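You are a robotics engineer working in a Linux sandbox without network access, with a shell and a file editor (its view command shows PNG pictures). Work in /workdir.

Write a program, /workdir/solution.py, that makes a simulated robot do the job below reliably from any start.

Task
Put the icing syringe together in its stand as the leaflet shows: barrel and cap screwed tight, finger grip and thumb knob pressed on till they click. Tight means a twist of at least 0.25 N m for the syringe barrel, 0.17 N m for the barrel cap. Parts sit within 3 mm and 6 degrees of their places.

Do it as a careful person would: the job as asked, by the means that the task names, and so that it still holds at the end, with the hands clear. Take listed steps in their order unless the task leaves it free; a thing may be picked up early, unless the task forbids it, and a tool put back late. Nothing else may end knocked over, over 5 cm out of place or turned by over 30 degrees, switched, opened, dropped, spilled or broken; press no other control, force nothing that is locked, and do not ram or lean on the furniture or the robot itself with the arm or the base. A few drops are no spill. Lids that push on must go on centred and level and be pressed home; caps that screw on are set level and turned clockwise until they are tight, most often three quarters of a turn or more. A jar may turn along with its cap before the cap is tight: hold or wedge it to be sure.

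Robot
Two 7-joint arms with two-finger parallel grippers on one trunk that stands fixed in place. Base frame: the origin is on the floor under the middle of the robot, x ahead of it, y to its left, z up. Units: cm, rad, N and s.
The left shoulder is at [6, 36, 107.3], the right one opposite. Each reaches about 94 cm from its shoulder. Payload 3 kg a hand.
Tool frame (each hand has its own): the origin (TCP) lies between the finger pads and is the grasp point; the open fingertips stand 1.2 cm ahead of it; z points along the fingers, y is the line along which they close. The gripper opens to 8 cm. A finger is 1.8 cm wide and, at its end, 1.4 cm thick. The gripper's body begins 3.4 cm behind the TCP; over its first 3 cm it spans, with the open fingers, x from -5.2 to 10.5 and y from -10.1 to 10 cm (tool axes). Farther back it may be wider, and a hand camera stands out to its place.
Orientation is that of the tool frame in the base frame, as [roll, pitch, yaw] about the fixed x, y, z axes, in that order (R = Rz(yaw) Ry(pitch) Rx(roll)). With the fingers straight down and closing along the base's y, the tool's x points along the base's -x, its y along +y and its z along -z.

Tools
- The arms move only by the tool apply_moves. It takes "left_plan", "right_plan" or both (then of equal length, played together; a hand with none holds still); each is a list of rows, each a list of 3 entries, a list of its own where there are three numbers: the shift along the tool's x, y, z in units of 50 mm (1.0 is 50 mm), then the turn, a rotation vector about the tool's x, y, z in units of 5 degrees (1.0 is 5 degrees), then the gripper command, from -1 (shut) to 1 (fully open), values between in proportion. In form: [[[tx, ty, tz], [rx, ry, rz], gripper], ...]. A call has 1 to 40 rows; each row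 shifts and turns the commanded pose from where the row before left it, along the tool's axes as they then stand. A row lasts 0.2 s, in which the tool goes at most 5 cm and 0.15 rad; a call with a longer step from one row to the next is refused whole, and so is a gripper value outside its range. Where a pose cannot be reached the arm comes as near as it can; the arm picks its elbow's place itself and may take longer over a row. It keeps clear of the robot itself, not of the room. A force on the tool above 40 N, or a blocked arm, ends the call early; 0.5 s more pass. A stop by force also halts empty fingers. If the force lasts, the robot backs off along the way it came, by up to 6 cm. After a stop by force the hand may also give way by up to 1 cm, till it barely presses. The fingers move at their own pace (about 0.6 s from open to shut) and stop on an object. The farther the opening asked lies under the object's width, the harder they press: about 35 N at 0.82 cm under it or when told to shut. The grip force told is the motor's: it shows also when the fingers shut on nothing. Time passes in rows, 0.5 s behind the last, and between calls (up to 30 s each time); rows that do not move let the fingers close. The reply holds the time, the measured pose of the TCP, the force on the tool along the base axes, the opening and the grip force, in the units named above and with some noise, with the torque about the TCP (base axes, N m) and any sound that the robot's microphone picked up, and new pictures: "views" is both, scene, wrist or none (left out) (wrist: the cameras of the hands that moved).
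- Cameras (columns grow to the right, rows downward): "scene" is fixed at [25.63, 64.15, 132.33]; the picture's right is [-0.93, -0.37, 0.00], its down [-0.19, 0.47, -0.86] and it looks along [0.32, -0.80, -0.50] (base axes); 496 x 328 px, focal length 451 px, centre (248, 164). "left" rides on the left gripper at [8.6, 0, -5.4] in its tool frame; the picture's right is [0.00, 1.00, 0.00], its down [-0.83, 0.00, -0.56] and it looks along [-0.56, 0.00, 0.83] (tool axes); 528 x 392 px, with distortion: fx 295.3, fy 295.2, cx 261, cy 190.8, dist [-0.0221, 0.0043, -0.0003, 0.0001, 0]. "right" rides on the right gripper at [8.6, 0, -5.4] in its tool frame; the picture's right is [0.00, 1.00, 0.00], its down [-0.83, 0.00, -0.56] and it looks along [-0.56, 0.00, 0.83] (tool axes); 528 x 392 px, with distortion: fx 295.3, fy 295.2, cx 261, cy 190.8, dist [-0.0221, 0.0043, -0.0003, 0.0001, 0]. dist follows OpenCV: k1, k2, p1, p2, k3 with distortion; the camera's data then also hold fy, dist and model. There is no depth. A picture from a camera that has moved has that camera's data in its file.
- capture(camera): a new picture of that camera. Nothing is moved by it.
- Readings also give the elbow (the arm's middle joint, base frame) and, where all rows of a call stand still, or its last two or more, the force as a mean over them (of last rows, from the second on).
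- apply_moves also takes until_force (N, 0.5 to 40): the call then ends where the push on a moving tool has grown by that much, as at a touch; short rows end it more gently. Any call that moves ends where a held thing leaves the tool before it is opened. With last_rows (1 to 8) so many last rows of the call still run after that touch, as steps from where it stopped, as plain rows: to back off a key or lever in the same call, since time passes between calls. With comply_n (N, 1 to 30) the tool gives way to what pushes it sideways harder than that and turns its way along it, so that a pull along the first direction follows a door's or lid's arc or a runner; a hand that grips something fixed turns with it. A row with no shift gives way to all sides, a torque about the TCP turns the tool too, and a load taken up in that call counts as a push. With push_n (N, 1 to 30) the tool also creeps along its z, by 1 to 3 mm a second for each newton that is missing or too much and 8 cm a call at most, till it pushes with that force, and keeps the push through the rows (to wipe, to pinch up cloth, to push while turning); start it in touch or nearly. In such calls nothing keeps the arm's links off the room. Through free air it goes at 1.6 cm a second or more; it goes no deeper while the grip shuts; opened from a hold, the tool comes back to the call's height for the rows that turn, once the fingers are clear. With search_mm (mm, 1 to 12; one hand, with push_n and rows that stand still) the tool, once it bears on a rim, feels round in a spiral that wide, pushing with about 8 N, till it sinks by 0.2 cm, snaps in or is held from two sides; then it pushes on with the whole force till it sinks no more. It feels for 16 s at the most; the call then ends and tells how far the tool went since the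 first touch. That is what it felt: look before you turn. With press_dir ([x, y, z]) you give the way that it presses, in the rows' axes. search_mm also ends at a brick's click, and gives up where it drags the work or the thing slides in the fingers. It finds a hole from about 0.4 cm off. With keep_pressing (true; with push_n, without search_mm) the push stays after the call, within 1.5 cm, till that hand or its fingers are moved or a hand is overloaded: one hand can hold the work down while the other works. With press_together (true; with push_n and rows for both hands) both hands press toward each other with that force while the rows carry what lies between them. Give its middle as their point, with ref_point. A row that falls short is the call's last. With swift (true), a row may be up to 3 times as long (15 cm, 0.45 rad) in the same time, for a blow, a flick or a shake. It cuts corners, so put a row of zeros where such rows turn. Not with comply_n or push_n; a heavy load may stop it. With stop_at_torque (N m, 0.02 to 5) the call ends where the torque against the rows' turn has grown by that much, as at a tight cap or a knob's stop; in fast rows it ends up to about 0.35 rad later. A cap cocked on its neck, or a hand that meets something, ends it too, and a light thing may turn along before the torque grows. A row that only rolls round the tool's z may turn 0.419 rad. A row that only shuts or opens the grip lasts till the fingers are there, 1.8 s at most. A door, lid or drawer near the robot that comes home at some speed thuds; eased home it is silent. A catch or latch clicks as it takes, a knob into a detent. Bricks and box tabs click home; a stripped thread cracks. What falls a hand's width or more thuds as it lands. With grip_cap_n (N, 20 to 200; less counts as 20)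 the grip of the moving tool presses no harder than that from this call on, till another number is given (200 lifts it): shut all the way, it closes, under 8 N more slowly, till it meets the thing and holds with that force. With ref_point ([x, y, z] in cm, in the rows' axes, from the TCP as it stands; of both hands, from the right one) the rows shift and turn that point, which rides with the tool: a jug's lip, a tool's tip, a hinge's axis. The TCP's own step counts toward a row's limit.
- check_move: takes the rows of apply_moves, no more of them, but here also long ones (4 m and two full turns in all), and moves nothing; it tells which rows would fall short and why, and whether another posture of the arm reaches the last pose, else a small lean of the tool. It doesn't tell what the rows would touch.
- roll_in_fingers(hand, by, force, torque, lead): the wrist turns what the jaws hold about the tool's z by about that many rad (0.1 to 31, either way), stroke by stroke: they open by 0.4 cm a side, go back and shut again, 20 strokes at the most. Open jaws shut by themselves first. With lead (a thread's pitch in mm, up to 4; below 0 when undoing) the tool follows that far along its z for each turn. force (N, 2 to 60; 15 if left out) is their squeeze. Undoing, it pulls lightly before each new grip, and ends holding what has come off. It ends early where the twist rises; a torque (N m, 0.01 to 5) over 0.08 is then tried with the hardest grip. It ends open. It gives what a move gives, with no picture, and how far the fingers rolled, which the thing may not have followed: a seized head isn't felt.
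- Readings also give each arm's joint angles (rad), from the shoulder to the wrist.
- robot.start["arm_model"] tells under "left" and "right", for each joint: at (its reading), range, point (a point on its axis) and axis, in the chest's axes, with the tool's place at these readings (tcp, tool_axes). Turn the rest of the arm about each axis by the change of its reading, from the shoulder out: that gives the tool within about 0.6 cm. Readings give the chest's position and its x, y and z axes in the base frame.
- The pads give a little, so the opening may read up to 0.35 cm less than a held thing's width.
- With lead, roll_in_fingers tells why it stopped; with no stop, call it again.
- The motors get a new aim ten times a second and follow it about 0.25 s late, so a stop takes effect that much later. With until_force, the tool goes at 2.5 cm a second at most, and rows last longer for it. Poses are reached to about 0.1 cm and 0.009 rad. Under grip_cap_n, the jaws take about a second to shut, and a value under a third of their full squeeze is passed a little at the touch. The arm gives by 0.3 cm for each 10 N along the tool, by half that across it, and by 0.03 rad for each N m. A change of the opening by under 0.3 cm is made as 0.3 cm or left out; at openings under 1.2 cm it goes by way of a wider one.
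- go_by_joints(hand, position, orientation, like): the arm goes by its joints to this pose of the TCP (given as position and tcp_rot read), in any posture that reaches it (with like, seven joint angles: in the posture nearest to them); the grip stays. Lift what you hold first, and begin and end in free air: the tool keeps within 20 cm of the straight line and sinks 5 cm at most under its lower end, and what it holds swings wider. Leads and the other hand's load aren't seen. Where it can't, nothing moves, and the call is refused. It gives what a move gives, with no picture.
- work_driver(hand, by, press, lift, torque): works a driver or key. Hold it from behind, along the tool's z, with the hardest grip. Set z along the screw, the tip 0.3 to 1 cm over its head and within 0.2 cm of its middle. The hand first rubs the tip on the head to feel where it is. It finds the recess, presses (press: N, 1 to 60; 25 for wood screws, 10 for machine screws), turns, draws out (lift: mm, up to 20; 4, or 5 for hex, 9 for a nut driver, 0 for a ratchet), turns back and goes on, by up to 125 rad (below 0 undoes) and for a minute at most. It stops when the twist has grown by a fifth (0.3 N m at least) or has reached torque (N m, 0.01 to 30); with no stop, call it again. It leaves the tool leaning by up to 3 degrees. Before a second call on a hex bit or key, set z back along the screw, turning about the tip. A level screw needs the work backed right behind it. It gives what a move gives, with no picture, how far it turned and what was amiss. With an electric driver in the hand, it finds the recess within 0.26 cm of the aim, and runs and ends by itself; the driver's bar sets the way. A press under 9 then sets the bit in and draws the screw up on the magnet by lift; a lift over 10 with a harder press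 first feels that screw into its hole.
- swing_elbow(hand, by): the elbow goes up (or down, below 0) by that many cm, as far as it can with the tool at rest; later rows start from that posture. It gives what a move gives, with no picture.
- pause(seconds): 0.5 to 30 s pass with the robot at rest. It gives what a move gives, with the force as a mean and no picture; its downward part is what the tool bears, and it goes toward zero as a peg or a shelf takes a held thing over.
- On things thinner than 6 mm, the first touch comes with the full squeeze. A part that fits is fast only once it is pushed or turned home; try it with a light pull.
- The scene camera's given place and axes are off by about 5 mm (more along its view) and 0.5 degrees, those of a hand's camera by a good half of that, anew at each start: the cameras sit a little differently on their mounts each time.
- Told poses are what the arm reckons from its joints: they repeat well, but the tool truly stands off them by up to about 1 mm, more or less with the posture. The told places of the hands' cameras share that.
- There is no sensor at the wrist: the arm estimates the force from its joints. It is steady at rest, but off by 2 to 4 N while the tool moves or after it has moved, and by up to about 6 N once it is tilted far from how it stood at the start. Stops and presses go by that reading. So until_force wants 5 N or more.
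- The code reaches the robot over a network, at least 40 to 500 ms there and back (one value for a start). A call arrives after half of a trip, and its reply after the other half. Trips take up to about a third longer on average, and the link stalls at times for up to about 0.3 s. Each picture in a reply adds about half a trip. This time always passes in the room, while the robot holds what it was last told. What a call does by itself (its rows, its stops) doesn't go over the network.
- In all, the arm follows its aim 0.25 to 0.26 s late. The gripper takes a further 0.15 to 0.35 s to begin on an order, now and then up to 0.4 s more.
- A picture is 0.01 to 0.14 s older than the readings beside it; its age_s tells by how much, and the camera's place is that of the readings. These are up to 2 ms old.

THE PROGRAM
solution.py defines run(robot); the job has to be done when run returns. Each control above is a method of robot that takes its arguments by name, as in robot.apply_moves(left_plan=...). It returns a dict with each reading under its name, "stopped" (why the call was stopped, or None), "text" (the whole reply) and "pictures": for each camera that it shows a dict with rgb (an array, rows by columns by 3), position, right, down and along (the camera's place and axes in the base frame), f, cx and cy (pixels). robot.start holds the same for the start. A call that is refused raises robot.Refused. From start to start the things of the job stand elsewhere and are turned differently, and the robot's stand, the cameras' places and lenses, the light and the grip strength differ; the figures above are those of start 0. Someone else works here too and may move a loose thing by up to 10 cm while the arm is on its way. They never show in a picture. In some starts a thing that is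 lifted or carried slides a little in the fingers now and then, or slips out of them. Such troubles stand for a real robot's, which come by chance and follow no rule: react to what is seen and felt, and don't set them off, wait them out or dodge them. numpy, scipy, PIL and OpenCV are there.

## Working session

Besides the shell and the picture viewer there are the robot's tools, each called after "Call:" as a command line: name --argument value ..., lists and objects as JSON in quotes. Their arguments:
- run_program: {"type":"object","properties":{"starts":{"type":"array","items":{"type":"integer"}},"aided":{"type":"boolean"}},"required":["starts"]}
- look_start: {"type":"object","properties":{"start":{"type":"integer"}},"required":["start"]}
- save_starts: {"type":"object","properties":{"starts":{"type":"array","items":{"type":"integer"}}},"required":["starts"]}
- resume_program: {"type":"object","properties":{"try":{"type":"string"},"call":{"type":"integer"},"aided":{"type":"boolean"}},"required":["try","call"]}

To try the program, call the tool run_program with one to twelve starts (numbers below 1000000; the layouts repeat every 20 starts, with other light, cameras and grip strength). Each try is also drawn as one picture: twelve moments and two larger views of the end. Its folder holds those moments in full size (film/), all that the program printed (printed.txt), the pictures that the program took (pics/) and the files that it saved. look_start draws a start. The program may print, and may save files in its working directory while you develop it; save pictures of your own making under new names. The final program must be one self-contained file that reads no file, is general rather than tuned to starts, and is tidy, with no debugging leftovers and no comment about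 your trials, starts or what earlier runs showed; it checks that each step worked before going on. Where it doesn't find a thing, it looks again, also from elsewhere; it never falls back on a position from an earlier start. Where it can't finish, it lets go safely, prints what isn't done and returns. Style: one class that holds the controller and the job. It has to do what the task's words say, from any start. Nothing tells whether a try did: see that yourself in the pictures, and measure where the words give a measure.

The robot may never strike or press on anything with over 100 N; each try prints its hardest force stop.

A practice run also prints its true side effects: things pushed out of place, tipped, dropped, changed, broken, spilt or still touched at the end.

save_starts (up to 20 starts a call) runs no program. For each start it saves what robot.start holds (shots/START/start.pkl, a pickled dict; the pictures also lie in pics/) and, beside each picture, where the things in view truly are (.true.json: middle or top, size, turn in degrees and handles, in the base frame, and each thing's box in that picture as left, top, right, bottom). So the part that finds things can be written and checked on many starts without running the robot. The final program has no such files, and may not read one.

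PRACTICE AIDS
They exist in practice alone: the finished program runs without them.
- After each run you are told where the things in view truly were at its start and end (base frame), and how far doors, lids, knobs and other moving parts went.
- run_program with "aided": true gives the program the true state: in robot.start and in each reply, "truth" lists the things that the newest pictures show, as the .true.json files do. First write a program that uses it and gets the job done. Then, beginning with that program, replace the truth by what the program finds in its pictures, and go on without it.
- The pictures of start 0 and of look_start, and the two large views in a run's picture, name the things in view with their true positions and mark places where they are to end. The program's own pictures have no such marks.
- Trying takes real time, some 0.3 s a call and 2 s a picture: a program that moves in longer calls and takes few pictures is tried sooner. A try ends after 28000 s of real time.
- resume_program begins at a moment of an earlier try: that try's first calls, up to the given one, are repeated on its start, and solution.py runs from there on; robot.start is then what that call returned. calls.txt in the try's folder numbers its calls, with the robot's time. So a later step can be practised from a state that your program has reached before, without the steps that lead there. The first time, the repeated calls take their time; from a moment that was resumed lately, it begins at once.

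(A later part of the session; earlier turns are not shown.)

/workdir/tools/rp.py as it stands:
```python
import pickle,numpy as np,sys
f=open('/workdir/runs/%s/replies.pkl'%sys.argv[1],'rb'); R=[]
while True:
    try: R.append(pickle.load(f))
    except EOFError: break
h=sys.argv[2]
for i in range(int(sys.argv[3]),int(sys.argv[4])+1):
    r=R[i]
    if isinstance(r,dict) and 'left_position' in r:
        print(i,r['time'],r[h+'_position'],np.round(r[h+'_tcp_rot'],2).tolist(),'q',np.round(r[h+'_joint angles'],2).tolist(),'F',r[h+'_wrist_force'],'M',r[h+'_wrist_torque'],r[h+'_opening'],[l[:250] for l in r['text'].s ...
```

```bash
cd /workdir && awk '/> mount nozzle/{f=1} /> mount seal/{f=0} f' runs/034_start69/log.txt | cut -c1-170; python tools/rp.py 034_start69 left 76 90; python tools/rp.py 034_start69 right 76 90 | head -3; echo =====; awk '/> mount ring/{f=1} /> mount nozzle/{f=0} f' runs/034_start66/log.txt | grep -v picture | cut -c1-190;  echo =====; awk '/> mount ring/{f=1} /> mount nozzle/{f=0} f' runs/034_start67/log.txt | grep -v picture | cut -c1-190
```

```text
> mount nozzle t151 cpu41 #74 left
 > pick nozzle t151 cpu41 #74 left
  plan left kind 0 slant 53 op 3.0 cost 7.7 rest None (1.0s)
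  #77 picture 21
  #80 picture 22
  track True nozzle at [70.72, 22.74, 76.93] tilt 0.0 yaw 3.9 m 0.61 sh 1.00 | true [70.7, 22.8, 76.8] t0 y171 (0.0s)
  #82 t166 {'until_force': 7} [69.94, 22.76, 79.86] F [-0.2, -1.1, 4.3] op 3.1 0.0  
  #83 t167 {'grip_cap_n': 25} [69.94, 22.75, 79.86] F [-0.4, -0.5, 3.9] op 2.09 24.5  
 > insert nozzle t169 cpu42 #84 left
  #87 picture 23
  #90 picture 24
  hold change [0.14, 0.02, -0.18] [0.3, -1.6, 0.4] m0 0.40 max 0.40 nozzle at [56.57, -1.16, 87.23] tilt 1.4 yaw 4.0 m 1.00 sh 0.00 | true [56.6, -1.1, 86.9] t1 y168
  track True stand at [56.69, -1.11, 77.86] tilt 0.1 yaw 93.7 m 0.57 sh 0.30 | true [56.6, -1.1, 77.2] t0 y-86 (0.0s)
  #93 t188 {'until_force': 6} [55.96, -1.03, 84.29] F [-0.2, 0.8, 1.3] op 2.05 23.9 stopped in row 7 (left hand): touch 
  height_over_seat 1.78 
  #94 t207 {'push_n': 10, 'search_mm': 3} [55.43, -1.12, 83.12] F [-0.5, 3.0, 9.3] op 1.96 19.8  
  height_over_seat 0.61 
  #95 t208 {'until_force': 6} [55.41, -1.12, 83.13] F [1.3, 0.9, 2.6] op 1.96 19.7 stopped in row 2 (left hand): touch 
  height_over_seat 0.62 
> confirm nozzle t212 cpu43 #97 left
 #100 picture 25
 #103 picture 26
 track True stand at [56.61, -0.99, 78.34] tilt 0.2 yaw 93.4 m 0.61 sh 1.00 | true [56.6, -1.0, 77.2] t0 y-87 (0.1s)
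 is_home True [0.05, 0.09, 0.07] nozzle at [56.66, -0.89, 79.89] tilt 0.1 yaw 15.3 m 0.57 sh 0.77 | true [56.6, -0.9, 79.8] t0 y162
 is_home True [0.05, 0.09, 0.07] nozzle at [56.66, -0.89, 79.89] tilt 0.1 yaw 15.3 m 0.57 sh 0.77 | true [56.6, -0.9, 79.8] t0 y162
mounted nozzle ([56.6, -0.9, 79.8], 0, [77.0, 82.7])
76 156.8 [70.03, 22.53, 93.88] [3.14, -0.93, 0.51] q [0.29, 0.37, -0.01, 2.05, -1.63, 0.6, -0.96] F [1.2, 1.6, 2.7] M [-0.16, 0.35, 0.02] 3.1 
79 160.5 [70.08, 22.88, 93.75] [-3.14, -0.93, -0.02] q [0.09, 0.39, 0.06, 1.97, -2.45, 0.19, -0.62] F [0.6, -1.2, 3.9] M [0.13, 0.56, 0.5] 3.1 
81 163.3 [70.01, 22.77, 82.25] [-3.14, -0.93, -0.02] q [0.03, 0.62, 0.16, 1.94, -2.66, 0.38, -0.44] F [2.0, -0.3, 2.8] M [0.05, 0.51, 0.22] 3.1 
82 165.7 [69.94, 22.76, 79.86] [3.14, -0.93, -0.02] q [0.02, 0.67, 0.18, 1.93, -2.71, 0.43, -0.41] F [-0.2, -1.1, 4.3] M [0.11, 0.46, 0.3] 3.1 
83 167.2 [69.94, 22.75, 79.86] [3.14, -0.93, -0.02] q [0.02, 0.67, 0.18, 1.93, -2.71, 0.43, -0.41] F [-0.4, -0.5, 3.9] M [0.03, 0.44, 0.2] 2.09 
84 168.8 [69.94, 22.69, 82.83] [3.14, -0.93, -0.02] q [0.02, 0.61, 0.17, 1.95, -2.67, 0.38, -0.44] F [2.0, -0.3, 2.4] M [0.05, 0.64, 0.15] 2.09 
86 175.6 [56.79, -1.85, 89.98] [-3.14, -0.93, 1.37] q [0.78, 0.83, 0.1, 1.35, -0.74, 1.66, -0.69] F [-1.1, -0.6, 1.3] M [-0.22, -0.04, 0.03] 2.05 
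89 182.4 [55.83, -1.12, 89.94] [3.14, -0.93, -0.02] q [0.62, 0.37, 0.08, 2.15, -1.9, 0.58, -0.77] F [1.1, -0.4, 1.9] M [-0.07, 0.44, 0.27] 2.05 
76 156.8 [33.9, -58.96, 107.78] [-3.14, 0.26, -2.18] q [-0.68, -0.56, -0.12, 2.6, 0.22, 1.15, -1.83] F [0.3, 2.2, 0.0] M [-0.19, 0.04, -0.11] 7.99 
79 160.5 [33.9, -58.95, 107.79] [-3.14, 0.26, -2.18] q [-0.68, -0.56, -0.12, 2.6, 0.22, 1.15, -1.83] F [0.0, 2.4, -0.8] M [-0.22, -0.05, -0.16] 7.99 
81 163.3 [33.9, -58.96, 107.79] [-3.14, 0.26, -2.18] q [-0.68, -0.56, -0.12, 2.6, 0.22, 1.15, -1.83] F [1.1, 2.2, -0.7] M [-0.15, 0.1, -0.15] 7.99 
=====
> mount ring t68 cpu33 #48 left
 > pick ring t68 cpu33 #48 left
  plan left kind 0 slant 0 op 6.2 cost 0.2 rest None (0.2s)
  track True ring at [39.2, 2.24, 75.03] tilt 0.0 yaw 76.0 m 0.67 sh 1.00 | true [39.2, 2.2, 75.1] t0 y-164 (0.1s)
  #56 t96 {'until_force': 7} [39.21, 2.21, 76.36] F [-1.3, -1.8, 0.1] op 6.19 0.0  
  #57 t98 {'grip_cap_n': 30} [39.2, 2.24, 76.4] F [-1.7, -2.1, -0.8] op 4.96 29.5  
 > insert ring t99 cpu33 #58 left
  hold change [0.0, 0.0, 0.0] [0.0, 0.0, 0.0] m0 0.36 max 0.36 ring at [52.41, -4.05, 83.98] tilt 0.2 yaw 92.2 m 1.00 sh 0.00 | true [52.4, -4.0, 83.4] t0 y-148
  track True stand at [52.45, -4.05, 77.28] tilt 0.0 yaw 92.7 m 0.55 sh 0.74 | true [52.4, -4.1, 77.2] t0 y-87 (0.1s)
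  #67 t110 {'until_force': 8} [52.46, -4.08, 82.63] F [-2.4, -1.1, 0.8] op 4.93 28.4 stopped in row 5 (left hand): touch 
  height_over_seat 0.61 
  #68 t127 {'push_n': 10, 'search_mm': 3} [52.31, -3.94, 82.51] F [-6.5, 2.7, 7.5] op 4.93 28.4  
  height_over_seat 0.49 
  #69 t128 {'until_force': 8} [52.3, -3.94, 82.5] F [-1.4, -0.8, -1.4] op 4.93 28.7 stopped in row 3 (left hand): touch 
  height_over_seat 0.48 
  !! insert RuntimeError('the ring did not go in')
> draw_back t128 cpu34 #69 left
> mount ring t129 cpu34 #70 left
 > insert ring t129 cpu34 #70 left
  hold change [-0.05, 0.03, 0.47] [-0.3, 0.2, 0.0] m0 0.24 max 0.53 ring at [52.56, -3.95, 83.53] tilt 0.6 yaw 93.4 m 1.00 sh 0.00 | true [52.4, -3.9, 83.5] t1 y-146
  track True stand at [52.28, -3.86, 77.33] tilt 0.1 yaw 93.0 m 0.56 sh 0.74 | true [52.2, -3.9, 77.2] t0 y-87 (0.1s)
  #79 t139 {'until_force': 8} [52.28, -3.88, 82.48] F [-1.8, -1.5, 0.7] op 4.93 28.9 stopped in row 6 (left hand): touch 
  height_over_seat -0.0 
  height_over_seat -0.0 
> confirm ring t142 cpu35 #81 left
 track True stand at [52.28, -3.83, 77.88] tilt 0.2 yaw 93.2 m 0.61 sh 1.00 | true [52.2, -3.9, 77.2] t0 y-87 (0.1s)
 is_home True [-0.02, 0.03, 0.03] ring at [52.25, -3.8, 80.68] tilt 0.5 yaw 93.3 m 0.63 sh 0.91 | true [52.2, -3.9, 80.7] t0 y-147
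 is_home True [-0.02, 0.03, 0.03] ring at [52.25, -3.8, 80.68] tilt 0.5 yaw 93.3 m 0.63 sh 0.91 | true [52.2, -3.9, 80.7] t0 y-147
mounted ring ([52.2, -3.9, 80.7], 0, [79.6, 81.7])
=====
> mount ring t78 cpu40 #48 left
 > pick ring t78 cpu40 #48 left
  plan right kind 0 slant 0 op 6.2 cost 1.1 rest None (0.2s)
  track True ring at [39.32, 18.25, 75.08] tilt 0.0 yaw 86.7 m 0.69 sh 1.00 | true [39.4, 18.3, 75.1] t0 y147 (0.1s)
  #58 t116 {'until_force': 7} [39.32, 18.21, 76.36] F [1.7, 0.0, 0.7] op 6.21 0.0  
  #59 t117 {'grip_cap_n': 30} [39.33, 18.21, 76.36] F [1.6, -0.2, 0.9] op 4.95 28.9  
 > insert ring t119 cpu41 #60 right
  hold change [0.0, 0.0, 0.0] [0.0, 0.0, 0.0] m0 0.49 max 0.49 ring at [49.96, 6.92, 84.07] tilt 0.2 yaw 88.9 m 1.00 sh 0.00 | true [50.0, 6.9, 84.0] t0 y149
  track True stand at [50.0, 6.85, 77.29] tilt 0.1 yaw 89.2 m 0.57 sh 0.74 | true [50.0, 6.9, 77.2] t0 y-91 (0.1s)
  #68 t130 {'until_force': 8} [50.0, 6.87, 82.47] F [1.9, 1.7, -0.5] op 4.91 27.6 stopped in row 6 (right hand): touch 
  height_over_seat 0.54 
  #69 t147 {'push_n': 10, 'search_mm': 3} [49.77, 6.58, 82.33] F [-5.8, 0.9, 7.0] op 4.91 27.5  
  height_over_seat 0.4 
  #70 t148 {'until_force': 8} [49.77, 6.58, 82.33] F [2.0, 0.4, 2.3] op 4.91 27.2 stopped in row 2 (right hand): touch 
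  height_over_seat 0.4 
  !! insert RuntimeError('the ring did not go in')
> draw_back t148 cpu42 #70 right
> mount ring t150 cpu42 #71 right
 > insert ring t150 cpu42 #71 right
  hold change [-0.06, 0.04, 0.48] [-0.1, 0.4, 0.0] m0 0.28 max 0.58 ring at [49.84, 6.93, 83.51] tilt 0.4 yaw 148.8 m 1.00 sh 0.00 | true [50.0, 6.9, 83.6] t0 y-151
  track True stand at [49.69, 6.61, 77.26] tilt 0.1 yaw 89.8 m 0.55 sh 0.76 | true [49.8, 6.6, 77.2] t0 y-90 (0.1s)
  #81 t160 {'until_force': 8} [49.76, 6.54, 82.34] F [0.4, 1.0, -0.2] op 4.91 27.9 stopped in row 6 (right hand): touch 
  height_over_seat -0.07 
  height_over_seat -0.07 
> confirm ring t163 cpu42 #83 right
 track True stand at [49.67, 6.62, 77.82] tilt 0.2 yaw 89.8 m 0.62 sh 1.00 | true [49.8, 6.6, 77.2] t0 y-90 (0.1s)
 is_home True [-0.0, -0.04, -0.03] ring at [49.66, 6.57, 80.62] tilt 0.4 yaw 149.9 m 0.71 sh 0.91 | true [49.8, 6.6, 80.7] t0 y-150
 is_home True [-0.0, -0.04, -0.03] ring at [49.66, 6.57, 80.62] tilt 0.4 yaw 149.9 m 0.71 sh 0.91 | true [49.8, 6.6, 80.7] t0 y-150
mounted ring ([49.8, 6.6, 80.7], 0, [79.6, 81.7])
```

```bash
cd /workdir && awk '/> mount barrel/{f=1} /> screw_barrel/{f=0} f' runs/034_start66/log.txt | grep -v picture | cut -c1-190; grep -B6 -A6 "did not close" runs/034_start61/log.txt | grep -v picture | cut -c1-170
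```

```text
> mount barrel t232 cpu38 #147 left
 > pick barrel t232 cpu38 #147 left
  plan right kind 0 slant 90 op 5.1 cost 0.7 rest 0 (0.5s)
  track True barrel at [51.06, -20.34, 75.95] tilt 90.0 yaw 37.0 m 0.53 sh 1.00 | true [51.0, -20.5, 76.0] t90 y127 (0.1s)
  #157 t249 {'until_force': 7} [49.02, -17.61, 76.41] F [0.2, 0.6, 1.7] op 5.1 0.0  
  #158 t251 {'grip_cap_n': 32} [49.0, -17.62, 76.4] F [-0.1, 1.1, 1.1] op 3.91 30.2  
 > set_down 0 t252 cpu39 #159 right
  #161 t256 {} [52.82, -18.41, 89.91] F [0.0, -1.5, 1.0] op 1.56 0.2 stopped in row 13 (right hand): the held thing left the tool; the commanded pose is now the measured one 
  !! send RuntimeError('the barrel slipped out of the fingers')
> draw_back t256 cpu39 #161 right
> mount barrel t258 cpu39 #162 right
 > find barrel t258 cpu39 #162 right
  search True barrel at [61.31, -26.53, 75.88] tilt 90.0 yaw 53.7 m 0.68 sh 1.00 | true [61.3, -26.7, 76.0] t90 y-127 (1.7s)
 is_home False [9.03, -22.69, -9.99] barrel at [61.31, -26.53, 75.88] tilt 90.0 yaw 53.7 m 0.68 sh 1.00 | true [61.3, -26.7, 76.0] t90 y-127
 > pick barrel t270 cpu41 #171 right
  plan right kind 1 slant 90 op 5.1 cost 1.7 rest 0 (0.3s)
  track True barrel at [61.31, -26.61, 75.89] tilt 90.0 yaw 53.4 m 0.52 sh 1.00 | true [61.3, -26.7, 76.0] t90 y-127 (0.1s)
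  #180 t283 {'until_force': 7} [62.87, -27.75, 76.36] F [-0.5, 0.0, 0.9] op 5.17 0.0  
  #181 t285 {'grip_cap_n': 32} [62.87, -27.76, 76.37] F [-0.4, 0.1, 0.8] op 3.88 29.2  
 > set_down 0 t286 cpu42 #182 right
  #188 t299 {} [55.13, -18.9, 85.49] F [1.2, 0.0, 6.8] op 1.16 3.6 stopped in row 7 (right hand): the held thing left the tool; the commanded pose is now the measured one 
  !! send RuntimeError('the barrel slipped out of the fingers')
> draw_back t299 cpu42 #188 right
> mount barrel t301 cpu42 #189 right
 > find barrel t301 cpu42 #189 right
  search True barrel at [54.07, -19.2, 78.82] tilt 0.0 yaw 2.1 m 0.68 sh 1.00 | true [54.1, -19.4, 79.0] t0 y65 (1.2s)
 is_home False [1.79, -15.37, -7.05] barrel at [54.07, -19.2, 78.82] tilt 0.0 yaw 2.1 m 0.68 sh 1.00 | true [54.1, -19.4, 79.0] t0 y65
 > pick barrel t314 cpu43 #198 right
  plan right kind 0 slant 0 op 5.1 cost 0.5 rest None (0.3s)
  track True barrel at [54.09, -19.24, 78.89] tilt 0.0 yaw 2.1 m 0.54 sh 1.00 | true [54.1, -19.4, 79.0] t0 y65 (0.1s)
  #206 t325 {'until_force': 7} [54.03, -19.3, 82.87] F [0.7, 0.1, 0.9] op 5.1 0.0  
  #207 t327 {'grip_cap_n': 32} [54.05, -19.29, 82.9] F [0.8, 0.1, 1.0] op 3.94 30.3  
  !! send RuntimeError('the barrel slipped out of the fingers')
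> draw_back t328 cpu44 #208 right
 #209 t328 {} [54.03, -19.27, 85.95] F [0.7, -0.2, -0.5] op 2.01 0.0 stopped in row 1 (right hand): the held thing left the tool; the commanded pose is now the measured one 
> mount barrel t328 cpu44 #209 right
 > find barrel t328 cpu44 #209 right
  search True barrel at [54.05, -19.15, 78.84] tilt 0.0 yaw 10.6 m 0.63 sh 1.00 | true [54.1, -19.3, 79.0] t0 y68 (1.4s)
 is_home False [1.77, -15.32, -7.03] barrel at [54.05, -19.15, 78.84] tilt 0.0 yaw 10.6 m 0.63 sh 1.00 | true [54.1, -19.3, 79.0] t0 y68
 > pick barrel t341 cpu45 #218 right
  plan left kind 0 slant 0 op 5.1 cost 1.0 rest None (0.3s)
  track True barrel at [54.07, -19.26, 78.91] tilt 0.0 yaw 10.6 m 0.51 sh 1.00 | true [54.1, -19.3, 79.0] t0 y68 (0.1s)
  #229 t362 {'until_force': 7} [54.09, -19.19, 82.94] F [-1.4, -0.8, -1.1] op 5.13 0.0  
  #230 t364 {'grip_cap_n': 32} [54.12, -19.18, 82.97] F [-1.3, -1.0, -0.5] op 3.98 30.1  
 > insert barrel t365 cpu46 #231 left
  hold change [0.0, 0.0, 0.0] [0.0, 0.0, -0.0] m0 0.48 max 0.48 barrel at [52.25, -3.9, 96.26] tilt 0.4 yaw -27.7 m 1.00 sh 0.00 | true [52.2, -4.0, 96.3] t1 y30
  track True stand at [52.26, -3.85, 78.36] tilt 0.2 yaw 93.1 m 0.63 sh 0.98 | true [52.2, -3.9, 77.2] t0 y-87 (0.1s)
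  #239 t377 {'until_force': 6} [52.22, -3.91, 90.65] F [-0.8, -0.1, 0.3] op 3.98 30.2 stopped in row 6 (left hand): touch 
  height_over_seat 0.72 
  height_over_seat 0.72 
  plan left kind 0 slant 0 op 3.2 cost 0.3 rest None (0.2s)
  track True cap at [41.73, 0.57, 75.33] tilt 0.0 yaw -16.3 m 0.69 sh 1.00 | true [41.7, 0.5, 75.4] t0 y58 (0.1s)
  #277 t413 {'until_force': 7} [41.76, 0.54, 77.2] F [-0.2, 0.1, 1.2] op 3.17 0.1  
  #278 t414 {'grip_cap_n': 200} [41.76, 0.54, 77.2] F [-0.1, 0.1, 1.3] op 0.0 22.7  
  !! close_on RuntimeError('the fingers did not close on the part')
> draw_back t415 cpu51 #279 left
> mount cap t418 cpu51 #280 left
 > pick cap t418 cpu51 #280 left
  plan left kind 0 slant 0 op 3.2 cost 0.7 rest None (0.2s)
```

```bash
cd /workdir; ls; wc -l src/*.py; cat tools/build.sh; cat tools/ed.py
```

```text
dev
old
pics
runs
shots
solution.py
src
start0
tools
view
  175 src/1_geometry.py
  216 src/2_vision.py
  232 src/3_finding.py
  161 src/4_arm.py
  933 src/5_job.py
 1717 total
# sh tools/build.sh [dev]
cd /workdir; cat src/[1-9]_*.py > solution.py; if [ "$1" = dev ]; then cat dev/wrap.py $2 >> solution.py; fi; python -c "import ast;ast.parse(open('solution.py').read())"; wc -l solution.py
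G,V,F,A,J,W=['/workdir/'+x for x in('src/1_geometry.py','src/2_vision.py','src/3_finding.py','src/4_arm.py','src/5_job.py','dev/wrap.py')]
def sub(f,a,b,n=1):
    s=open(f).read(); assert s.count(a)>=1,(f,a); assert n==0 or s.count(a)==1,('many',f,a); open(f,'w').write(s.replace(a,b))
def between(f,a,b,new):
    s=open(f).read(); i=s.index(a); j=s.index(b,i+1); open(f,'w').write(s[:i]+new+s[j:])
```

```bash
cd /workdir; cat src/5_job.py
```

```text
# ---------------------------------------------------------------- the job

def part(seat, mouth, holds, squeeze, tilts, slant=0, touch=6, short=0.35, play=0.28, shut=0):
    """seat, mouth: heights of its bottom over the table when it is home, and when it can first meet the rest.
    holds: (height of the gripped spot, how far the TCP stays behind it, width); the first is the one to put it in with,
    at up to slant degrees off its axis. The fingers close with the force squeeze, to the opening shut at the least.
    tilts: how it may be set down for a new grasp, the best first; from those under 60 it falls upright.
    It goes down till the force touch, and may then be short of its seat by short; when its step is done, by play."""
    return Record(seat=seat, mouth=mouth, holds=holds, squeeze=squeeze, tilts=tilts, slant=slant, touch=touch,
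                  short=short, play=play, shut=shut)


SQUAT, TALL = (0, 15, 30, 45, 55, 90, 103), (0, 8, 15, 90)
CORNERS = 5.77  # the ring's width across its corners
PARTS = {  # in the leaflet's order; the seal may stay high, for the barrel drives it home
    'ring': part(5.6, 6.5, [(1.65, 0.75, 5.0), (1.05, 0.6, 5.0), (1.05, 0.3, CORNERS)], 30, SQUAT, slant=30, touch=8),
    'nozzle': part(3.0, 6.0, [(5.2, 0.75, 2.08), (4.6, 0.5, 2.08)], 25, (64, 80), slant=75, short=1.4),
    'seal': part(6.3, 8.7, [(0.33, 1.0, 3.95)], 20, SQUAT, touch=19, short=2.7, play=1.55, shut=3.6),
    'barrel': part(6.87, 8.7, [(8.5, 0.5, 3.94), (7.0, 0.4, 3.94)], 32, TALL, short=1.75),
    'plunger': part(8.7, 16.9, [(11.4, 0.3, 1.0), (7.0, 0.7, 1.0), (4.5, 0.5, 1.0)], 25, TALL, short=1.0),
    'cap': part(15.7, 22.2, [(2.45, 0.85, 2.0), (0.8, 0.6, 5.0)], 200, SQUAT, short=1.1),
    'grip': part(17.3, 22.2, [(0.85, 0.85, 3.0)], 200, SQUAT, short=0.7),
    'knob': part(21.2, 22.2, [(1.0, 0.5, 2.8)], 200, SQUAT, short=0.6),
}
SNAPPED = ('grip', 'knob')
THREAD, PITCH = 900, 0.3  # degrees from where a thread takes to where it is home; its rise in one turn
FINGER_GAP = 1.2  # how much wider than a part the fingers open
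TRIES = 12
MOVED = 14  # a thing that is gone from its place is first looked for within this distance
SURE, FAIR = 0.48, 0.33  # shares of a model's edges that a picture bears out


class SyringeJob:
    """One hand works at a time while the other is parked. A step that fails raises RuntimeError and is tried again."""

    def __init__(self, robot):
        self.robot, self.now = robot, robot.start
        self.arms = {hand: make_arm(robot.start, hand) for hand in SIDE}
        self.cameras = {hand: Record(mount=np.eye(4), wood=None) for hand in SIDE}
        self.openings, self.hand = dict.fromkeys(SIDE, 8.0), 'right'
        self.things, self.leaflets, self.table, self.backdrop = {}, [], None, height_map(())
        self.load, self.carried, self.seated, self.fastened = None, set(), {}, set()
        self.turned = {'barrel': 0, 'cap': 0}
        self.failures, self.chance = 0, np.random.default_rng(0)

    # ------------------------------------------------------------ moving

    def reading(self, name):
        return np.array(self.now[f'{self.hand}_{name}'])

    def tool(self, hand=None):
        hand = hand or self.hand
        return frame(self.now[hand + '_position'], Rotation.from_euler('xyz', self.now[hand + '_tcp_rot']).as_matrix())

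    def rows(self, poses):
        steps = np.linalg.inv([self.tool(), *poses[:-1]]) @ poses
        grip = self.openings[self.hand] / 4 - 1
        return [[(s[:3, 3] / 5).tolist(), (np.degrees(log(s[:3, :3])) / 5).tolist(), grip] for s in steps]

    def rolls(self, degrees, count):
        """Rows that turn the tool about its own z; above 0 that is clockwise."""
        return [[[0, 0, 0], [0, 0, float(degrees) / count / 5], self.openings[self.hand] / 4 - 1]] * count

    def send(self, rows, **options):
        self.now = self.robot.apply_moves(**{self.hand + '_plan': rows}, **options)
        if self.load and not self.holding(self.load.width):
            name, self.load = self.load.name, None
            raise RuntimeError(f'the {name} slipped out of the fingers')

    def holding(self, width):
        return self.reading('gripper_force') > 0.8 and -0.25 - 0.08 * width < self.reading('opening') - width < 0.3

    def line(self, start, goal, step):
        """Poses after start up to goal, a row apart."""
        return pose_of(paced(stance(self.arms[self.hand], np.array([start, goal])), step))

    def move(self, poses):
        for first in range(0, len(poses), 40):
            chunk = poses[first:first + 40]
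            self.send(self.rows(chunk))
            miss = np.linalg.inv(chunk[-1]) @ self.tool()
            if self.now['stopped'] or np.linalg.norm(miss[:3, 3]) > 1.5 or np.linalg.norm(log(miss[:3, :3])) > 0.06:
                raise RuntimeError('the arm did not get where it was sent')

    def rise(self, by):
        """Straight up, slowly at first."""
        clear = raised(self.tool(), 1.5)
        self.move(np.concatenate([self.line(self.tool(), clear, 0.8), self.line(clear, raised(clear, by - 1.5), 3)]))

    def settle(self, goal):
        """Goes to a pose closely; a last short step downward takes the joints out of their dead band."""
        for _ in range(3):
            self.move(np.concatenate([self.line(self.tool(), raised(goal, 0.3), 2.5), [goal]]))
            if np.linalg.norm((self.tool() - goal)[:3, 3] * (1, 1, 0.25)) < 0.065:
                return

    def descend(self, goal, force, step=0.4):
        """Goes down till the goal or till it bears with this force; the greater that is, the more slowly."""
        poses = self.line(self.tool(), goal, min(step, 6 / force))
        for first in range(0, len(poses), 40):
            self.send(self.rows(poses[first:first + 40]), until_force=force)
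            if self.now['stopped']:
                return

    def push(self, rows, force, **options):
        """Plays rows while pressing straight down."""
        self.send(rows, push_n=force, press_dir=(-self.tool()[2, :3]).tolist(), **options)

    def set_opening(self, opening):
        self.load, self.openings[self.hand] = None, min(float(opening), 8.0)
        self.send(self.rolls(0, 1))

    def close_on(self, width, squeeze, shut=0):
        opening, self.openings[self.hand] = self.openings[self.hand], shut
        self.send(self.rolls(0, 1), grip_cap_n=squeeze)
        if not self.holding(width):
            self.set_opening(opening)
            raise RuntimeError('the fingers did not close on the part')

    def maps(self, without=(), margins=MARGINS):
        heights = height_map([t for name, t in self.things.items() if name not in without], self.backdrop)
        return [widened(heights, margin) for margin in margins]

    def cloud(self):
        """Points on the hand and its load, in the tool frame."""
        if not self.load:
            return hand_cloud(self.openings[self.hand])
        load = apply(self.load.hold, SHAPES[self.load.name].skin[::2])
        return np.concatenate([hand_cloud(self.load.width), load]).astype(np.float32)

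    def rate(self, hand, poses, cloud, maps, reserve=0):
        """What each pose costs in room, joint margins and way to go; infinite where it cannot be taken.
        reserve is how far the wrist must then still be able to turn clockwise."""
        cost = np.array([np.inf, 3, 1.2, 0.4, 0])[clearance(poses, cloud, maps)]
        free, arm = np.flatnonzero(cost < np.inf), self.arms[hand]
        if len(free):
            start, goals = stance(arm, self.tool(hand)), stance(arm, poses[free])
            joints, missing, links = postures(arm, self.now[hand + '_joint angles'], start, goals)
            margin = np.minimum(joints - arm.limits[:, 0], arm.limits[:, 1] - joints - (0, 0, 0, 0.1, 0, 0, 0)).min(1)
            margin = np.minimum(margin, np.radians(wrist_room(arm, joints)[0] - reserve))
            usable = (missing < 0.003) & (margin > 0.1) & (link_room(links, maps[0]) > 0)
            cost[free] += np.where(usable, 6 * ramp(-margin, -0.5, 0) ** 2, np.inf)
            cost[free] += 0.2 * abs(goals[:, 5] - start[5]) + 0.05 * np.maximum(0, -arm.side * goals[:, 1] - 10)
        return cost + min(self.failures, 4) * self.chance.random(len(poses))

    def cheapest(self, poses, cost):
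        if cost.min() == np.inf:
            raise RuntimeError('there is no room for the hand')
        return poses[cost.argmin()]

    def travel(self, goal):
        """Goes to a pose, straight or by a bend, rising over what is in the way. A load is carried low."""
        arm, cloud, (bare, *wide) = self.arms[self.hand], self.cloud(), self.maps(margins=(0, 2.25, 1.25))
        start, end = stance(arm, np.array([self.tool(), goal]))
        maps = np.maximum(np.clip(wide, TABLE + 2, TABLE + 31), bare)
        for heights, span in product(maps, ((0, 99), (0, 42), (48, 99))):
            corners = np.array([start, start, end, end])
            corners[1:3, 0] = np.clip(corners[1:3, 0], *span)
            way = np.array([start, *paced(corners, 1.2)])
            if self.load:
                way[1:-1, 2] = min(start[2], end[2])
            room = np.minimum(headroom(pose_of(way), cloud, [heights])[0],
                              link_room(postures(arm, self.reading('joint angles'), start, way)[2], heights) + 1)
            room[0] *= room[0] > -50  # it may begin right at the wall
            way[:, 2] = arch(way[:, 2] - np.minimum(room, 0), 1.2)
            if way[:, 2].max() > max(118, start[2] + 1, end[2] + 1):
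                continue
            poses = pose_of(paced(np.array([start, *way, end]), 3.5 if self.load else 4.3))
            sparse = poses[::-1][::len(poses) // 40 + 1][::-1]
            if 'fall short' not in self.robot.check_move(**{self.hand + '_plan': self.rows(sparse)})['text']:
                return self.move(poses)
        raise RuntimeError('there is no clear way for the arm')

    def park(self):
        side = SIDE[self.hand]
        self.travel(pointing_down((34, 59 * side, 108), -55 * side, 15))

    def use(self, hand):
        if hand != self.hand:
            self.park()
            self.hand = hand

    # ------------------------------------------------------------ looking

    def look(self):
        picture = self.robot.capture(camera=self.hand)['pictures'][self.hand]
        held = [apply(self.load.hold, solid) for solid in SOLIDS[self.load.name]] if self.load else []
        return make_view(picture, self.cameras[self.hand], float(self.reading('opening')), self.tool(), held)

    def look_twice(self, pose, point):
        """Two views of a point under the hand: one from turned aside, if there is room, and one from over this pose."""
        cloud, maps, views = self.cloud(), self.maps(), []
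        for choices in ((80, -80, 55, -55, 30, -30), (0,)):
            spins, lifts = np.array(list(product(choices, (0, 3, 6, 10, 16, -3, -5)))).T
            poses = frame(np.outer(lifts, Z)) @ spun(pose, point, spins)
            cost = self.rate(self.hand, poses, cloud, maps) - abs(spins) / 60 + (lifts / 7) ** 2 + 6 * (lifts < 0)
            if cost.min() < np.inf or not spins.any():
                self.travel(self.cheapest(poses, cost))
                views.append(self.look())
        return views

    def look_round(self, point, distance, count):
        """Views of a point from well different sides."""
        yaws, tilts = np.array(list(product(range(0, 360, 20), (-10, -25)))).T
        poses = pointing_down((0, 0, 0), yaws, tilts)
        poses[:, :3, 3] = point - poses[:, :3, :3] @ (CAMERA_PLACE + distance * CAMERA_AXIS)
        cost, chosen, views = self.rate(self.hand, poses, self.cloud(), self.maps()), [], []
        while len(chosen) < count and cost.min() < np.inf:
            chosen.append(cost.argmin())
            cost[abs(wrap(yaws - yaws[chosen[-1]])) < 70] = np.inf
        now, then = (stance(self.arms[self.hand], p)[..., 5] for p in (self.tool(), poses[chosen]))
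        for i in np.argsort(then)[::1 if not chosen or now < then.mean() else -1]:
            self.travel(poses[chosen[i]])
            views.append(self.look())
        return views or [self.look()]

    def look_at_stand(self):
        """Two views from over the stand, in which it is measured anew."""
        for _ in range(3):
            if 'stand' not in self.things:
                self.find('stand')
            stand = self.things['stand']
            over = apply(stand.pose, (stand.shape.skin[:, 2].max() + 6) * Z)
            poses = pointing_down(over, heading(-self.tool()[:3, 0]) + np.arange(0, 360, 30))
            views = self.look_twice(self.cheapest(poses, self.rate(self.hand, poses, self.cloud(), self.maps())), over)
            if self.track('stand', views):
                return views
        raise RuntimeError('the stand is not where it seemed to be')

    def sweep(self):
        """Views of the whole table from above, with both hands."""
        views = []
        for hand in sorted(SIDE, key=lambda hand: hand != self.hand):
            self.use(hand)
            self.openings[hand] = 8.0
            for y in (50, 34, 18, 2) if hand == 'left' else (-36, -20, -4, 12):
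                self.travel(pointing_down((53, y, 110), -90 * SIDE[hand], -22) @ frame(-CAMERA_PLACE))
                views.append(self.look())
        return views

    def others(self, name):
        """What may screen a thing from the cameras."""
        skipped = ('seal', 'holder') if name == 'seal' else (name,)
        return self.leaflets + [thing for thing in self.things.values() if thing.name not in skipped]

    def search(self, name, views, least=FAIR, near=(0, 0), within=np.inf, enough=1.2 * SURE):
        """Looks for a thing in these views, within so far of a place, and notes its pose; tells whether it is there.
        Where no resting pose fits well enough, the likeliest spots are tried at any tilt."""
        known, grounds = self.others(name), (PEG_HEIGHT, 0) if name == 'seal' else (0,)
        model = self.stack_shape() if name == 'stand' else SHAPES[name]
        cells = self.table & (np.linalg.norm(CELLS - near[:2], axis=-1) < within)
        guesses = search_table(name, views, known, cells, grounds, model)
        found, rounds = guesses[:1], 0 if name == 'stand' else 3
        while guesses and len(found) <= rounds and max(t.match * min(1, t.shown + 0.2) for t in found) < enough:
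            found.append(search_round(guesses[0], views, known))
            found[-1].score *= found[-1].match > SURE
            guesses = [guess for guess in guesses if np.linalg.norm(middle_of(guess) - middle_of(guesses[0])) > 3]
        stand = self.things.get('stand')
        if name in self.carried and stand and np.linalg.norm(stand.pose[:2, 3] - near[:2]) < within:
            found.append(self.search_seat(name, views))
        found = [thing for thing in found if thing.match > least and thing.score > 0.6 * FAIR]
        if found:
            self.things[name] = max(found, key=lambda thing: thing.score)
< truncated lines 266-627 >
...s) @ plan.hold)
        self.carried.add(name)
        del self.things[name]
        self.rise(3)
        return plan.rest

    def set_down(self, *preferred):
        """Sets the load down on a free spot of the table, at the first tilt that can be had."""
        load, spots = self.load, self.free_spots(self.load.name)
        for may_brush, tilt in product((False, True), (*preferred, *PARTS[load.name].tilts)):
            rest, cost = self.rest_pose(load.name, self.hand, load.hold, load.width, tilt, spots, may_brush)
            if cost < np.inf:
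                break
        else:
            raise RuntimeError(f'there is no place to set the {load.name} down')
        self.check_hold(self.look_twice(raised(rest, 3) @ np.linalg.inv(load.hold), rest[:3, 3]))
        self.settle(raised(rest, 1) @ np.linalg.inv(load.hold))
        self.descend(raised(rest, -0.5) @ np.linalg.inv(load.hold), 5)
        self.set_opening(load.width + FINGER_GAP)
        self.things[load.name] = make_thing(load.name, rest, TUMBLED if tilt % 90 else RESTING)
        self.rise(6)

    # ------------------------------------------------------------ putting parts in

    def stack_shape(self):
        """The stand with the parts that are in it."""
        parts = [apply(place, solid) for name, place in self.seated.items() for solid in SOLIDS[name]]
        return shape(SOLIDS['stand'] + parts)

    def note_seated(self, name, spin):
        self.things.pop(name, None)
        self.seated[name] = frame(PARTS[name].seat * Z, turn(Z, spin))
        self.things['stand'].shape = self.stack_shape()

    def unseat(self, name):
        del self.seated[name]
        self.things['stand'].shape = self.stack_shape()

    def rod_tip(self, views):
        """Where the plunger's tip is; its rod may lean a little."""
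        rod = make_thing('rod', self.seat_pose('knob', 0) @ frame(0.95 * Z), (0.2, 0.2, 0.1, 1, 1, 1))
        fit([rod], views, (), (6, 4, 2.5, 1.5, 1))
        return rod.pose[:2, 3]

    def insert(self, name):
        """Brings the held part over the stand and lowers it till it bears."""
        spec, load = PARTS[name], self.load
        for _ in range(4):
            if 'stand' not in self.things:
                self.find('stand')
            if not self.load:
                raise RuntimeError('the stand was moved')
            spin, cost = self.seat_spin(name, self.hand, load.hold, load.width)
            if cost == np.inf:
                self.set_down()
                raise RuntimeError(f'this hand cannot put the {name} in')
            over = raised(self.seat_pose(name, spin), spec.mouth - spec.seat + (4.2 if name == 'nozzle' else 2.5))
            views = self.look_twice(over @ np.linalg.inv(load.hold), over[:3, 3])
            self.check_hold(views)
            if self.track('stand', views):
                break
        else:
            raise RuntimeError('the stand is not where it seemed to be')
        seat = self.seat_pose(name, spin)
        if name in ('cap', 'knob'):
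            seat[:2, 3] = self.rod_tip(views)
        goal = seat @ np.linalg.inv(load.hold)
        self.settle(raised(goal, spec.mouth - spec.seat + 0.6))
        self.descend(raised(goal, -0.4 - spec.touch / 15), spec.touch)
        if not self.now['stopped']:
            raise RuntimeError(f'the stand is not under the {name}')
        if self.height_over_seat() > spec.short:
            self.push(self.rolls(0, 4), 10, search_mm=3)
            self.descend(raised(self.tool(), -self.height_over_seat() - 0.5), spec.touch)
        if self.height_over_seat() > spec.short:
            raise RuntimeError(f'the {name} did not go in')
        if name in SNAPPED:
            self.press_home(name)
        self.note_seated(name, spin)

    def height_over_seat(self):
        return (self.tool() @ self.load.hold)[2, 3] - TABLE - PARTS[self.load.name].seat

    def press_home(self, name):
        """Presses on till the part clicks."""
        for force in (28, 34):
            self.descend(raised(self.tool(), -0.6 - force / 15), force)
            if 'snap' in self.now['text']:
                return self.fastened.add(name)

    def press_with_tips(self, name):
        """Presses a part that sits too high with the fingertips, one on each side of the stand's axis."""
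        self.openings[self.hand] = 2.3 if name == 'seal' else 1.3
        self.look_at_stand()
        seat = self.seat_pose(name, heading(self.seated[name][:3, 0]))
        top = {'seal': 1.9, 'grip': 1.15}.get(name, SHAPES[name].skin[:, 2].max())
        yaws = heading(seat[:3, 0]) + np.arange(0, 360, LOOKS[name][1] or 30)
        poses = pointing_down(apply(seat, (top + 3.2) * Z), yaws)
        pose = self.cheapest(poses, self.rate(self.hand, poses, self.cloud(), self.maps(['stand'])))
        self.travel(raised(pose, 5))
        self.settle(pose)
        self.descend(raised(pose, -2.3), 8)
        self.press_home(name)
        self.rise(7)

    def mount(self, name):
        """Fetches a part and puts it in its place, setting it down on the way where it needs a new grasp."""
        for _ in range(5):
            if name not in self.things and not self.load:
                self.find(name)
            if name in self.things and self.is_home(self.things[name], PARTS[name].short + 0.2):
                return self.note_seated(name, heading(self.things[name].pose[:3, 0] @ self.seat_pose(name, 0)[:3, :3]))
            rest = None if self.load else self.pick(name)
            if rest is None:
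                return self.insert(name)
            self.set_down(rest)
        raise RuntimeError(f'the {name} could not be brought upright')

    # ------------------------------------------------------------ screwing

    def steady_twist(self):
        self.now = self.robot.pause(seconds=0.5)
        return self.reading('wrist_torque')[2]

    def twist(self, rows, width, push):
        """Turns what the fingers hold while pressing the stand onto the table, and lets go.
        Returns the twist that it bore, against the reading with open fingers."""
        self.push(self.rolls(0, 5), push)
        self.push(rows(), push)
        if self.now['stopped']:
            raise RuntimeError('the turn was stopped')
        loaded = self.steady_twist()
        self.set_opening(width + FINGER_GAP)
        return loaded - self.steady_twist()

    def stroke(self, name, axis, degrees, push):
        """One clockwise stroke of the wrist on a part that stands on its thread; returns the twist at its end."""
        spec, arm = PARTS[name], self.arms[self.hand]
        height, behind, width = spec.holds[0]
        if not self.load:
            ahead, back = wrist_room(arm, self.reading('joint angles')) - 25
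            if ahead < degrees:
                back = min(back, max(degrees, 120) - ahead)
                self.send(self.rows(raised(self.tool(), 1)[None]) + self.rolls(-back, int(back / 22) + 1))
            lift = spec.seat + height + behind + PITCH * max(0, THREAD - self.turned[name]) / 360
            self.settle(pointing_down((*axis, TABLE + lift), heading(-self.tool()[:3, 0])))
            self.close_on(width, spec.squeeze)
        if name == 'barrel' and not self.turned[name]:  # it has to press the seal in before its thread takes
            self.push(self.rolls(0, 12), 27)
        degrees = min(degrees, wrist_room(arm, self.reading('joint angles'))[0] - 25)
        twist = self.twist(lambda: self.rolls(degrees, int(degrees / (15 if degrees > 45 else 5)) + 1), width, push)
        self.turned[name] += degrees
        if twist < 0.12:  # a part that turns freely draws the fingers to its axis; one that they slip on does not
            axis[:] = self.tool()[:2, 3]
        return twist

    def reach_over(self, name):
        """Brings the open fingers down round a part that stands on its thread."""
        spec = PARTS[name]
        height, behind, width = spec.holds[0]
        self.openings[self.hand] = width + FINGER_GAP
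        self.look_at_stand()
        goal = pointing_down(apply(self.seat_pose(name, 0), (height + behind + 0.8) * Z), heading(-self.tool()[:3, 0]))
        self.settle(raised(goal, 3.5))
        self.descend(goal, 7)
        if self.now['stopped']:
            raise RuntimeError(f'the fingers met something on their way to the {name}')

    def screw_barrel(self):
        if not self.load:
            self.reach_over('barrel')
        axis, firm = self.tool()[:2, 3], 0
        while firm < 2:
            if self.turned['barrel'] > 1.6 * THREAD:
                self.unseat('barrel')
                raise RuntimeError('the barrel does not get tight')
            left = THREAD - 15 - self.turned['barrel']
            degrees, push = (min(left, 270), 14) if left > 20 and not firm else (13 if firm else 22, 18)
            firm += self.stroke('barrel', axis, degrees, push) > (0.27 if firm else 0.32)
        self.rise(8)

    def screw_cap(self):
        """The boss slips in the fingers before the cap is tight, so the last bit is done by the rim."""
        if self.turned['cap'] < THREAD + 30:
            if not self.load:
                self.reach_over('cap')
            axis = self.tool()[:2, 3]
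            while self.turned['cap'] < THREAD + 30:
                self.stroke('cap', axis, max(40, min(THREAD + 40 - self.turned['cap'], 270)), 7)
            self.rise(7)
        if not self.tighten_cap():
            self.turned['cap'] = THREAD - 360
            raise RuntimeError('the cap does not get tight')

    def tighten_cap(self):
        """Short strokes on the cap's rim, with the hand aslant to clear the rod.
        The cap is tight when it bears the twist twice, or when it drags the pressed stand round with it."""
        height, _, width = PARTS['cap'].holds[1]
        self.openings[self.hand] = width + FINGER_GAP
        self.look_at_stand()
        before, middle = self.things['stand'].pose, apply(self.seat_pose('cap', 0), height * Z)
        yaws, tilts = np.array(list(product(range(0, 360, 15), (-60, -70, 60, 70)))).T
        poses, cloud, maps = pointing_down(middle, yaws, tilts) @ frame(-0.3 * Z), self.cloud(), self.maps(['stand'])
        cost = sum(self.rate(self.hand, spun(poses, middle, spin), cloud, maps) for spin in (18, -12))
        cost[brushes(poses, width + FINGER_GAP, self.things['stand'])] = np.inf
        start, firm = self.cheapest(poses, cost), []
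        self.travel(raised(start, 8))
        self.settle(raised(start, 2))
        self.descend(start, 7)
        while sum(firm) < 2 and len(firm) < 6:
            self.settle(spun(start, middle, 8 * (firm.count(False) % 3)))  # where they slip, the fingers try elsewhere
            self.close_on(width, 32)
            twist = self.twist(lambda: self.rows(spun(self.tool(), middle, [-3, -6, -9])), width, 11)
            firm.append(twist > 0.24)
        self.rise(8)
        if sum(firm) == 2:
            return True
        self.look_at_stand()
        return difference(self.things['stand'], before)[1] > 3

    # ------------------------------------------------------------ checking

    def is_home(self, thing, above):
        """Whether a measured part stands on the stand's axis, upright, and no higher than this over its seat."""
        if 'stand' not in self.things:
            return False
        seat = aligned(self.seat_pose(thing.name, 0), thing.pose, 60 if thing.name == 'ring' else 0)
        shift, swing = difference(thing, raised(seat, self.things['stand'].pose[2, 3] - TABLE))
        if thing.name == 'seal':  # it may hang askew on the nozzle, so its highest point counts
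            return np.linalg.norm(shift[:2]) < 0.6 and shift[2] + swing / 30 < above and swing < 40
        return np.linalg.norm(shift[:2]) < 0.35 and shift[2] < above and swing < 7

    def confirm(self, name):
        """Looks whether the newest part is home. If it is not even in, it counts as loose again, where it is seen."""
        views, spec = self.look_at_stand(), PARTS[name]
        place = self.seated[name]
        self.unseat(name)
        thing = make_thing(name, self.things['stand'].pose @ place, TUMBLED)
        fit([thing], views, self.others(name), (3, 2, 1.5, 1, 0.8))
        if thing.match < 1.15 * SURE and name not in self.fastened:
            rival = self.search_seat(name, views)
            thing = rival if rival.match > thing.match + 0.08 and rival.score > FAIR else thing
        if name in self.fastened or thing.match > 0.8 * FAIR and self.is_home(thing, spec.short + 0.2):
            self.note_seated(name, heading(place[:3, 0]))
            return self.is_home(thing, spec.play)
        if thing.match > FAIR:
            self.things[name] = thing
        raise RuntimeError(f'the {name} is not in its place')

    # ------------------------------------------------------------ the whole

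    def assemble(self, name):
        if name not in self.seated:
            self.mount(name)
            if name in self.turned:
                self.turned[name] = 0
        if name in self.turned and name not in self.fastened:
            self.screw_barrel() if name == 'barrel' else self.screw_cap()
            self.fastened.add(name)
        if self.load:
            self.set_opening(self.load.width + FINGER_GAP)
            self.rise(7)
        if not self.confirm(name) and name not in self.fastened:
            self.press_with_tips(name)
            if not self.confirm(name) and name not in self.fastened:
                raise RuntimeError(f'the {name} sits too high')

    def draw_back(self):
        """Gets the hand clear after a failure; a part that is already in the stand is let go."""
        if self.load.name in self.seated if self.load else self.reading('gripper_force') > 4:
            self.set_opening(self.reading('opening') + FINGER_GAP)
        lift = np.clip(108 - self.tool()[2, 3], 0, 2 if self.load else 7)
        self.send(self.rows(self.line(self.tool(), raised(self.tool(), lift), 1)))

    def attempt(self, step, *arguments):
        """Does a step; after a failure it draws back and tries again, a little differently."""
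        for self.failures in range(TRIES):
            try:
                if self.failures:
                    self.draw_back()
                return step(*arguments)
            except (RuntimeError, ValueError, self.robot.Refused) as error:
                trouble = error
        raise RuntimeError(trouble)

    def withdraw(self):
        if self.load:
            self.set_down()
        self.park()

    def run(self):
        left = list(PARTS)
        try:
            self.attempt(self.survey)
            while left:
                self.attempt(self.assemble, left[0])
                left.pop(0)
        except RuntimeError as error:
            print(f'Not done: {", ".join(left)}; {error}.')
        try:
            self.attempt(self.withdraw)
        except RuntimeError as error:
            print(f'Not done: parking the hand; {error}.')


def run(robot):
    SyringeJob(robot).run()
```

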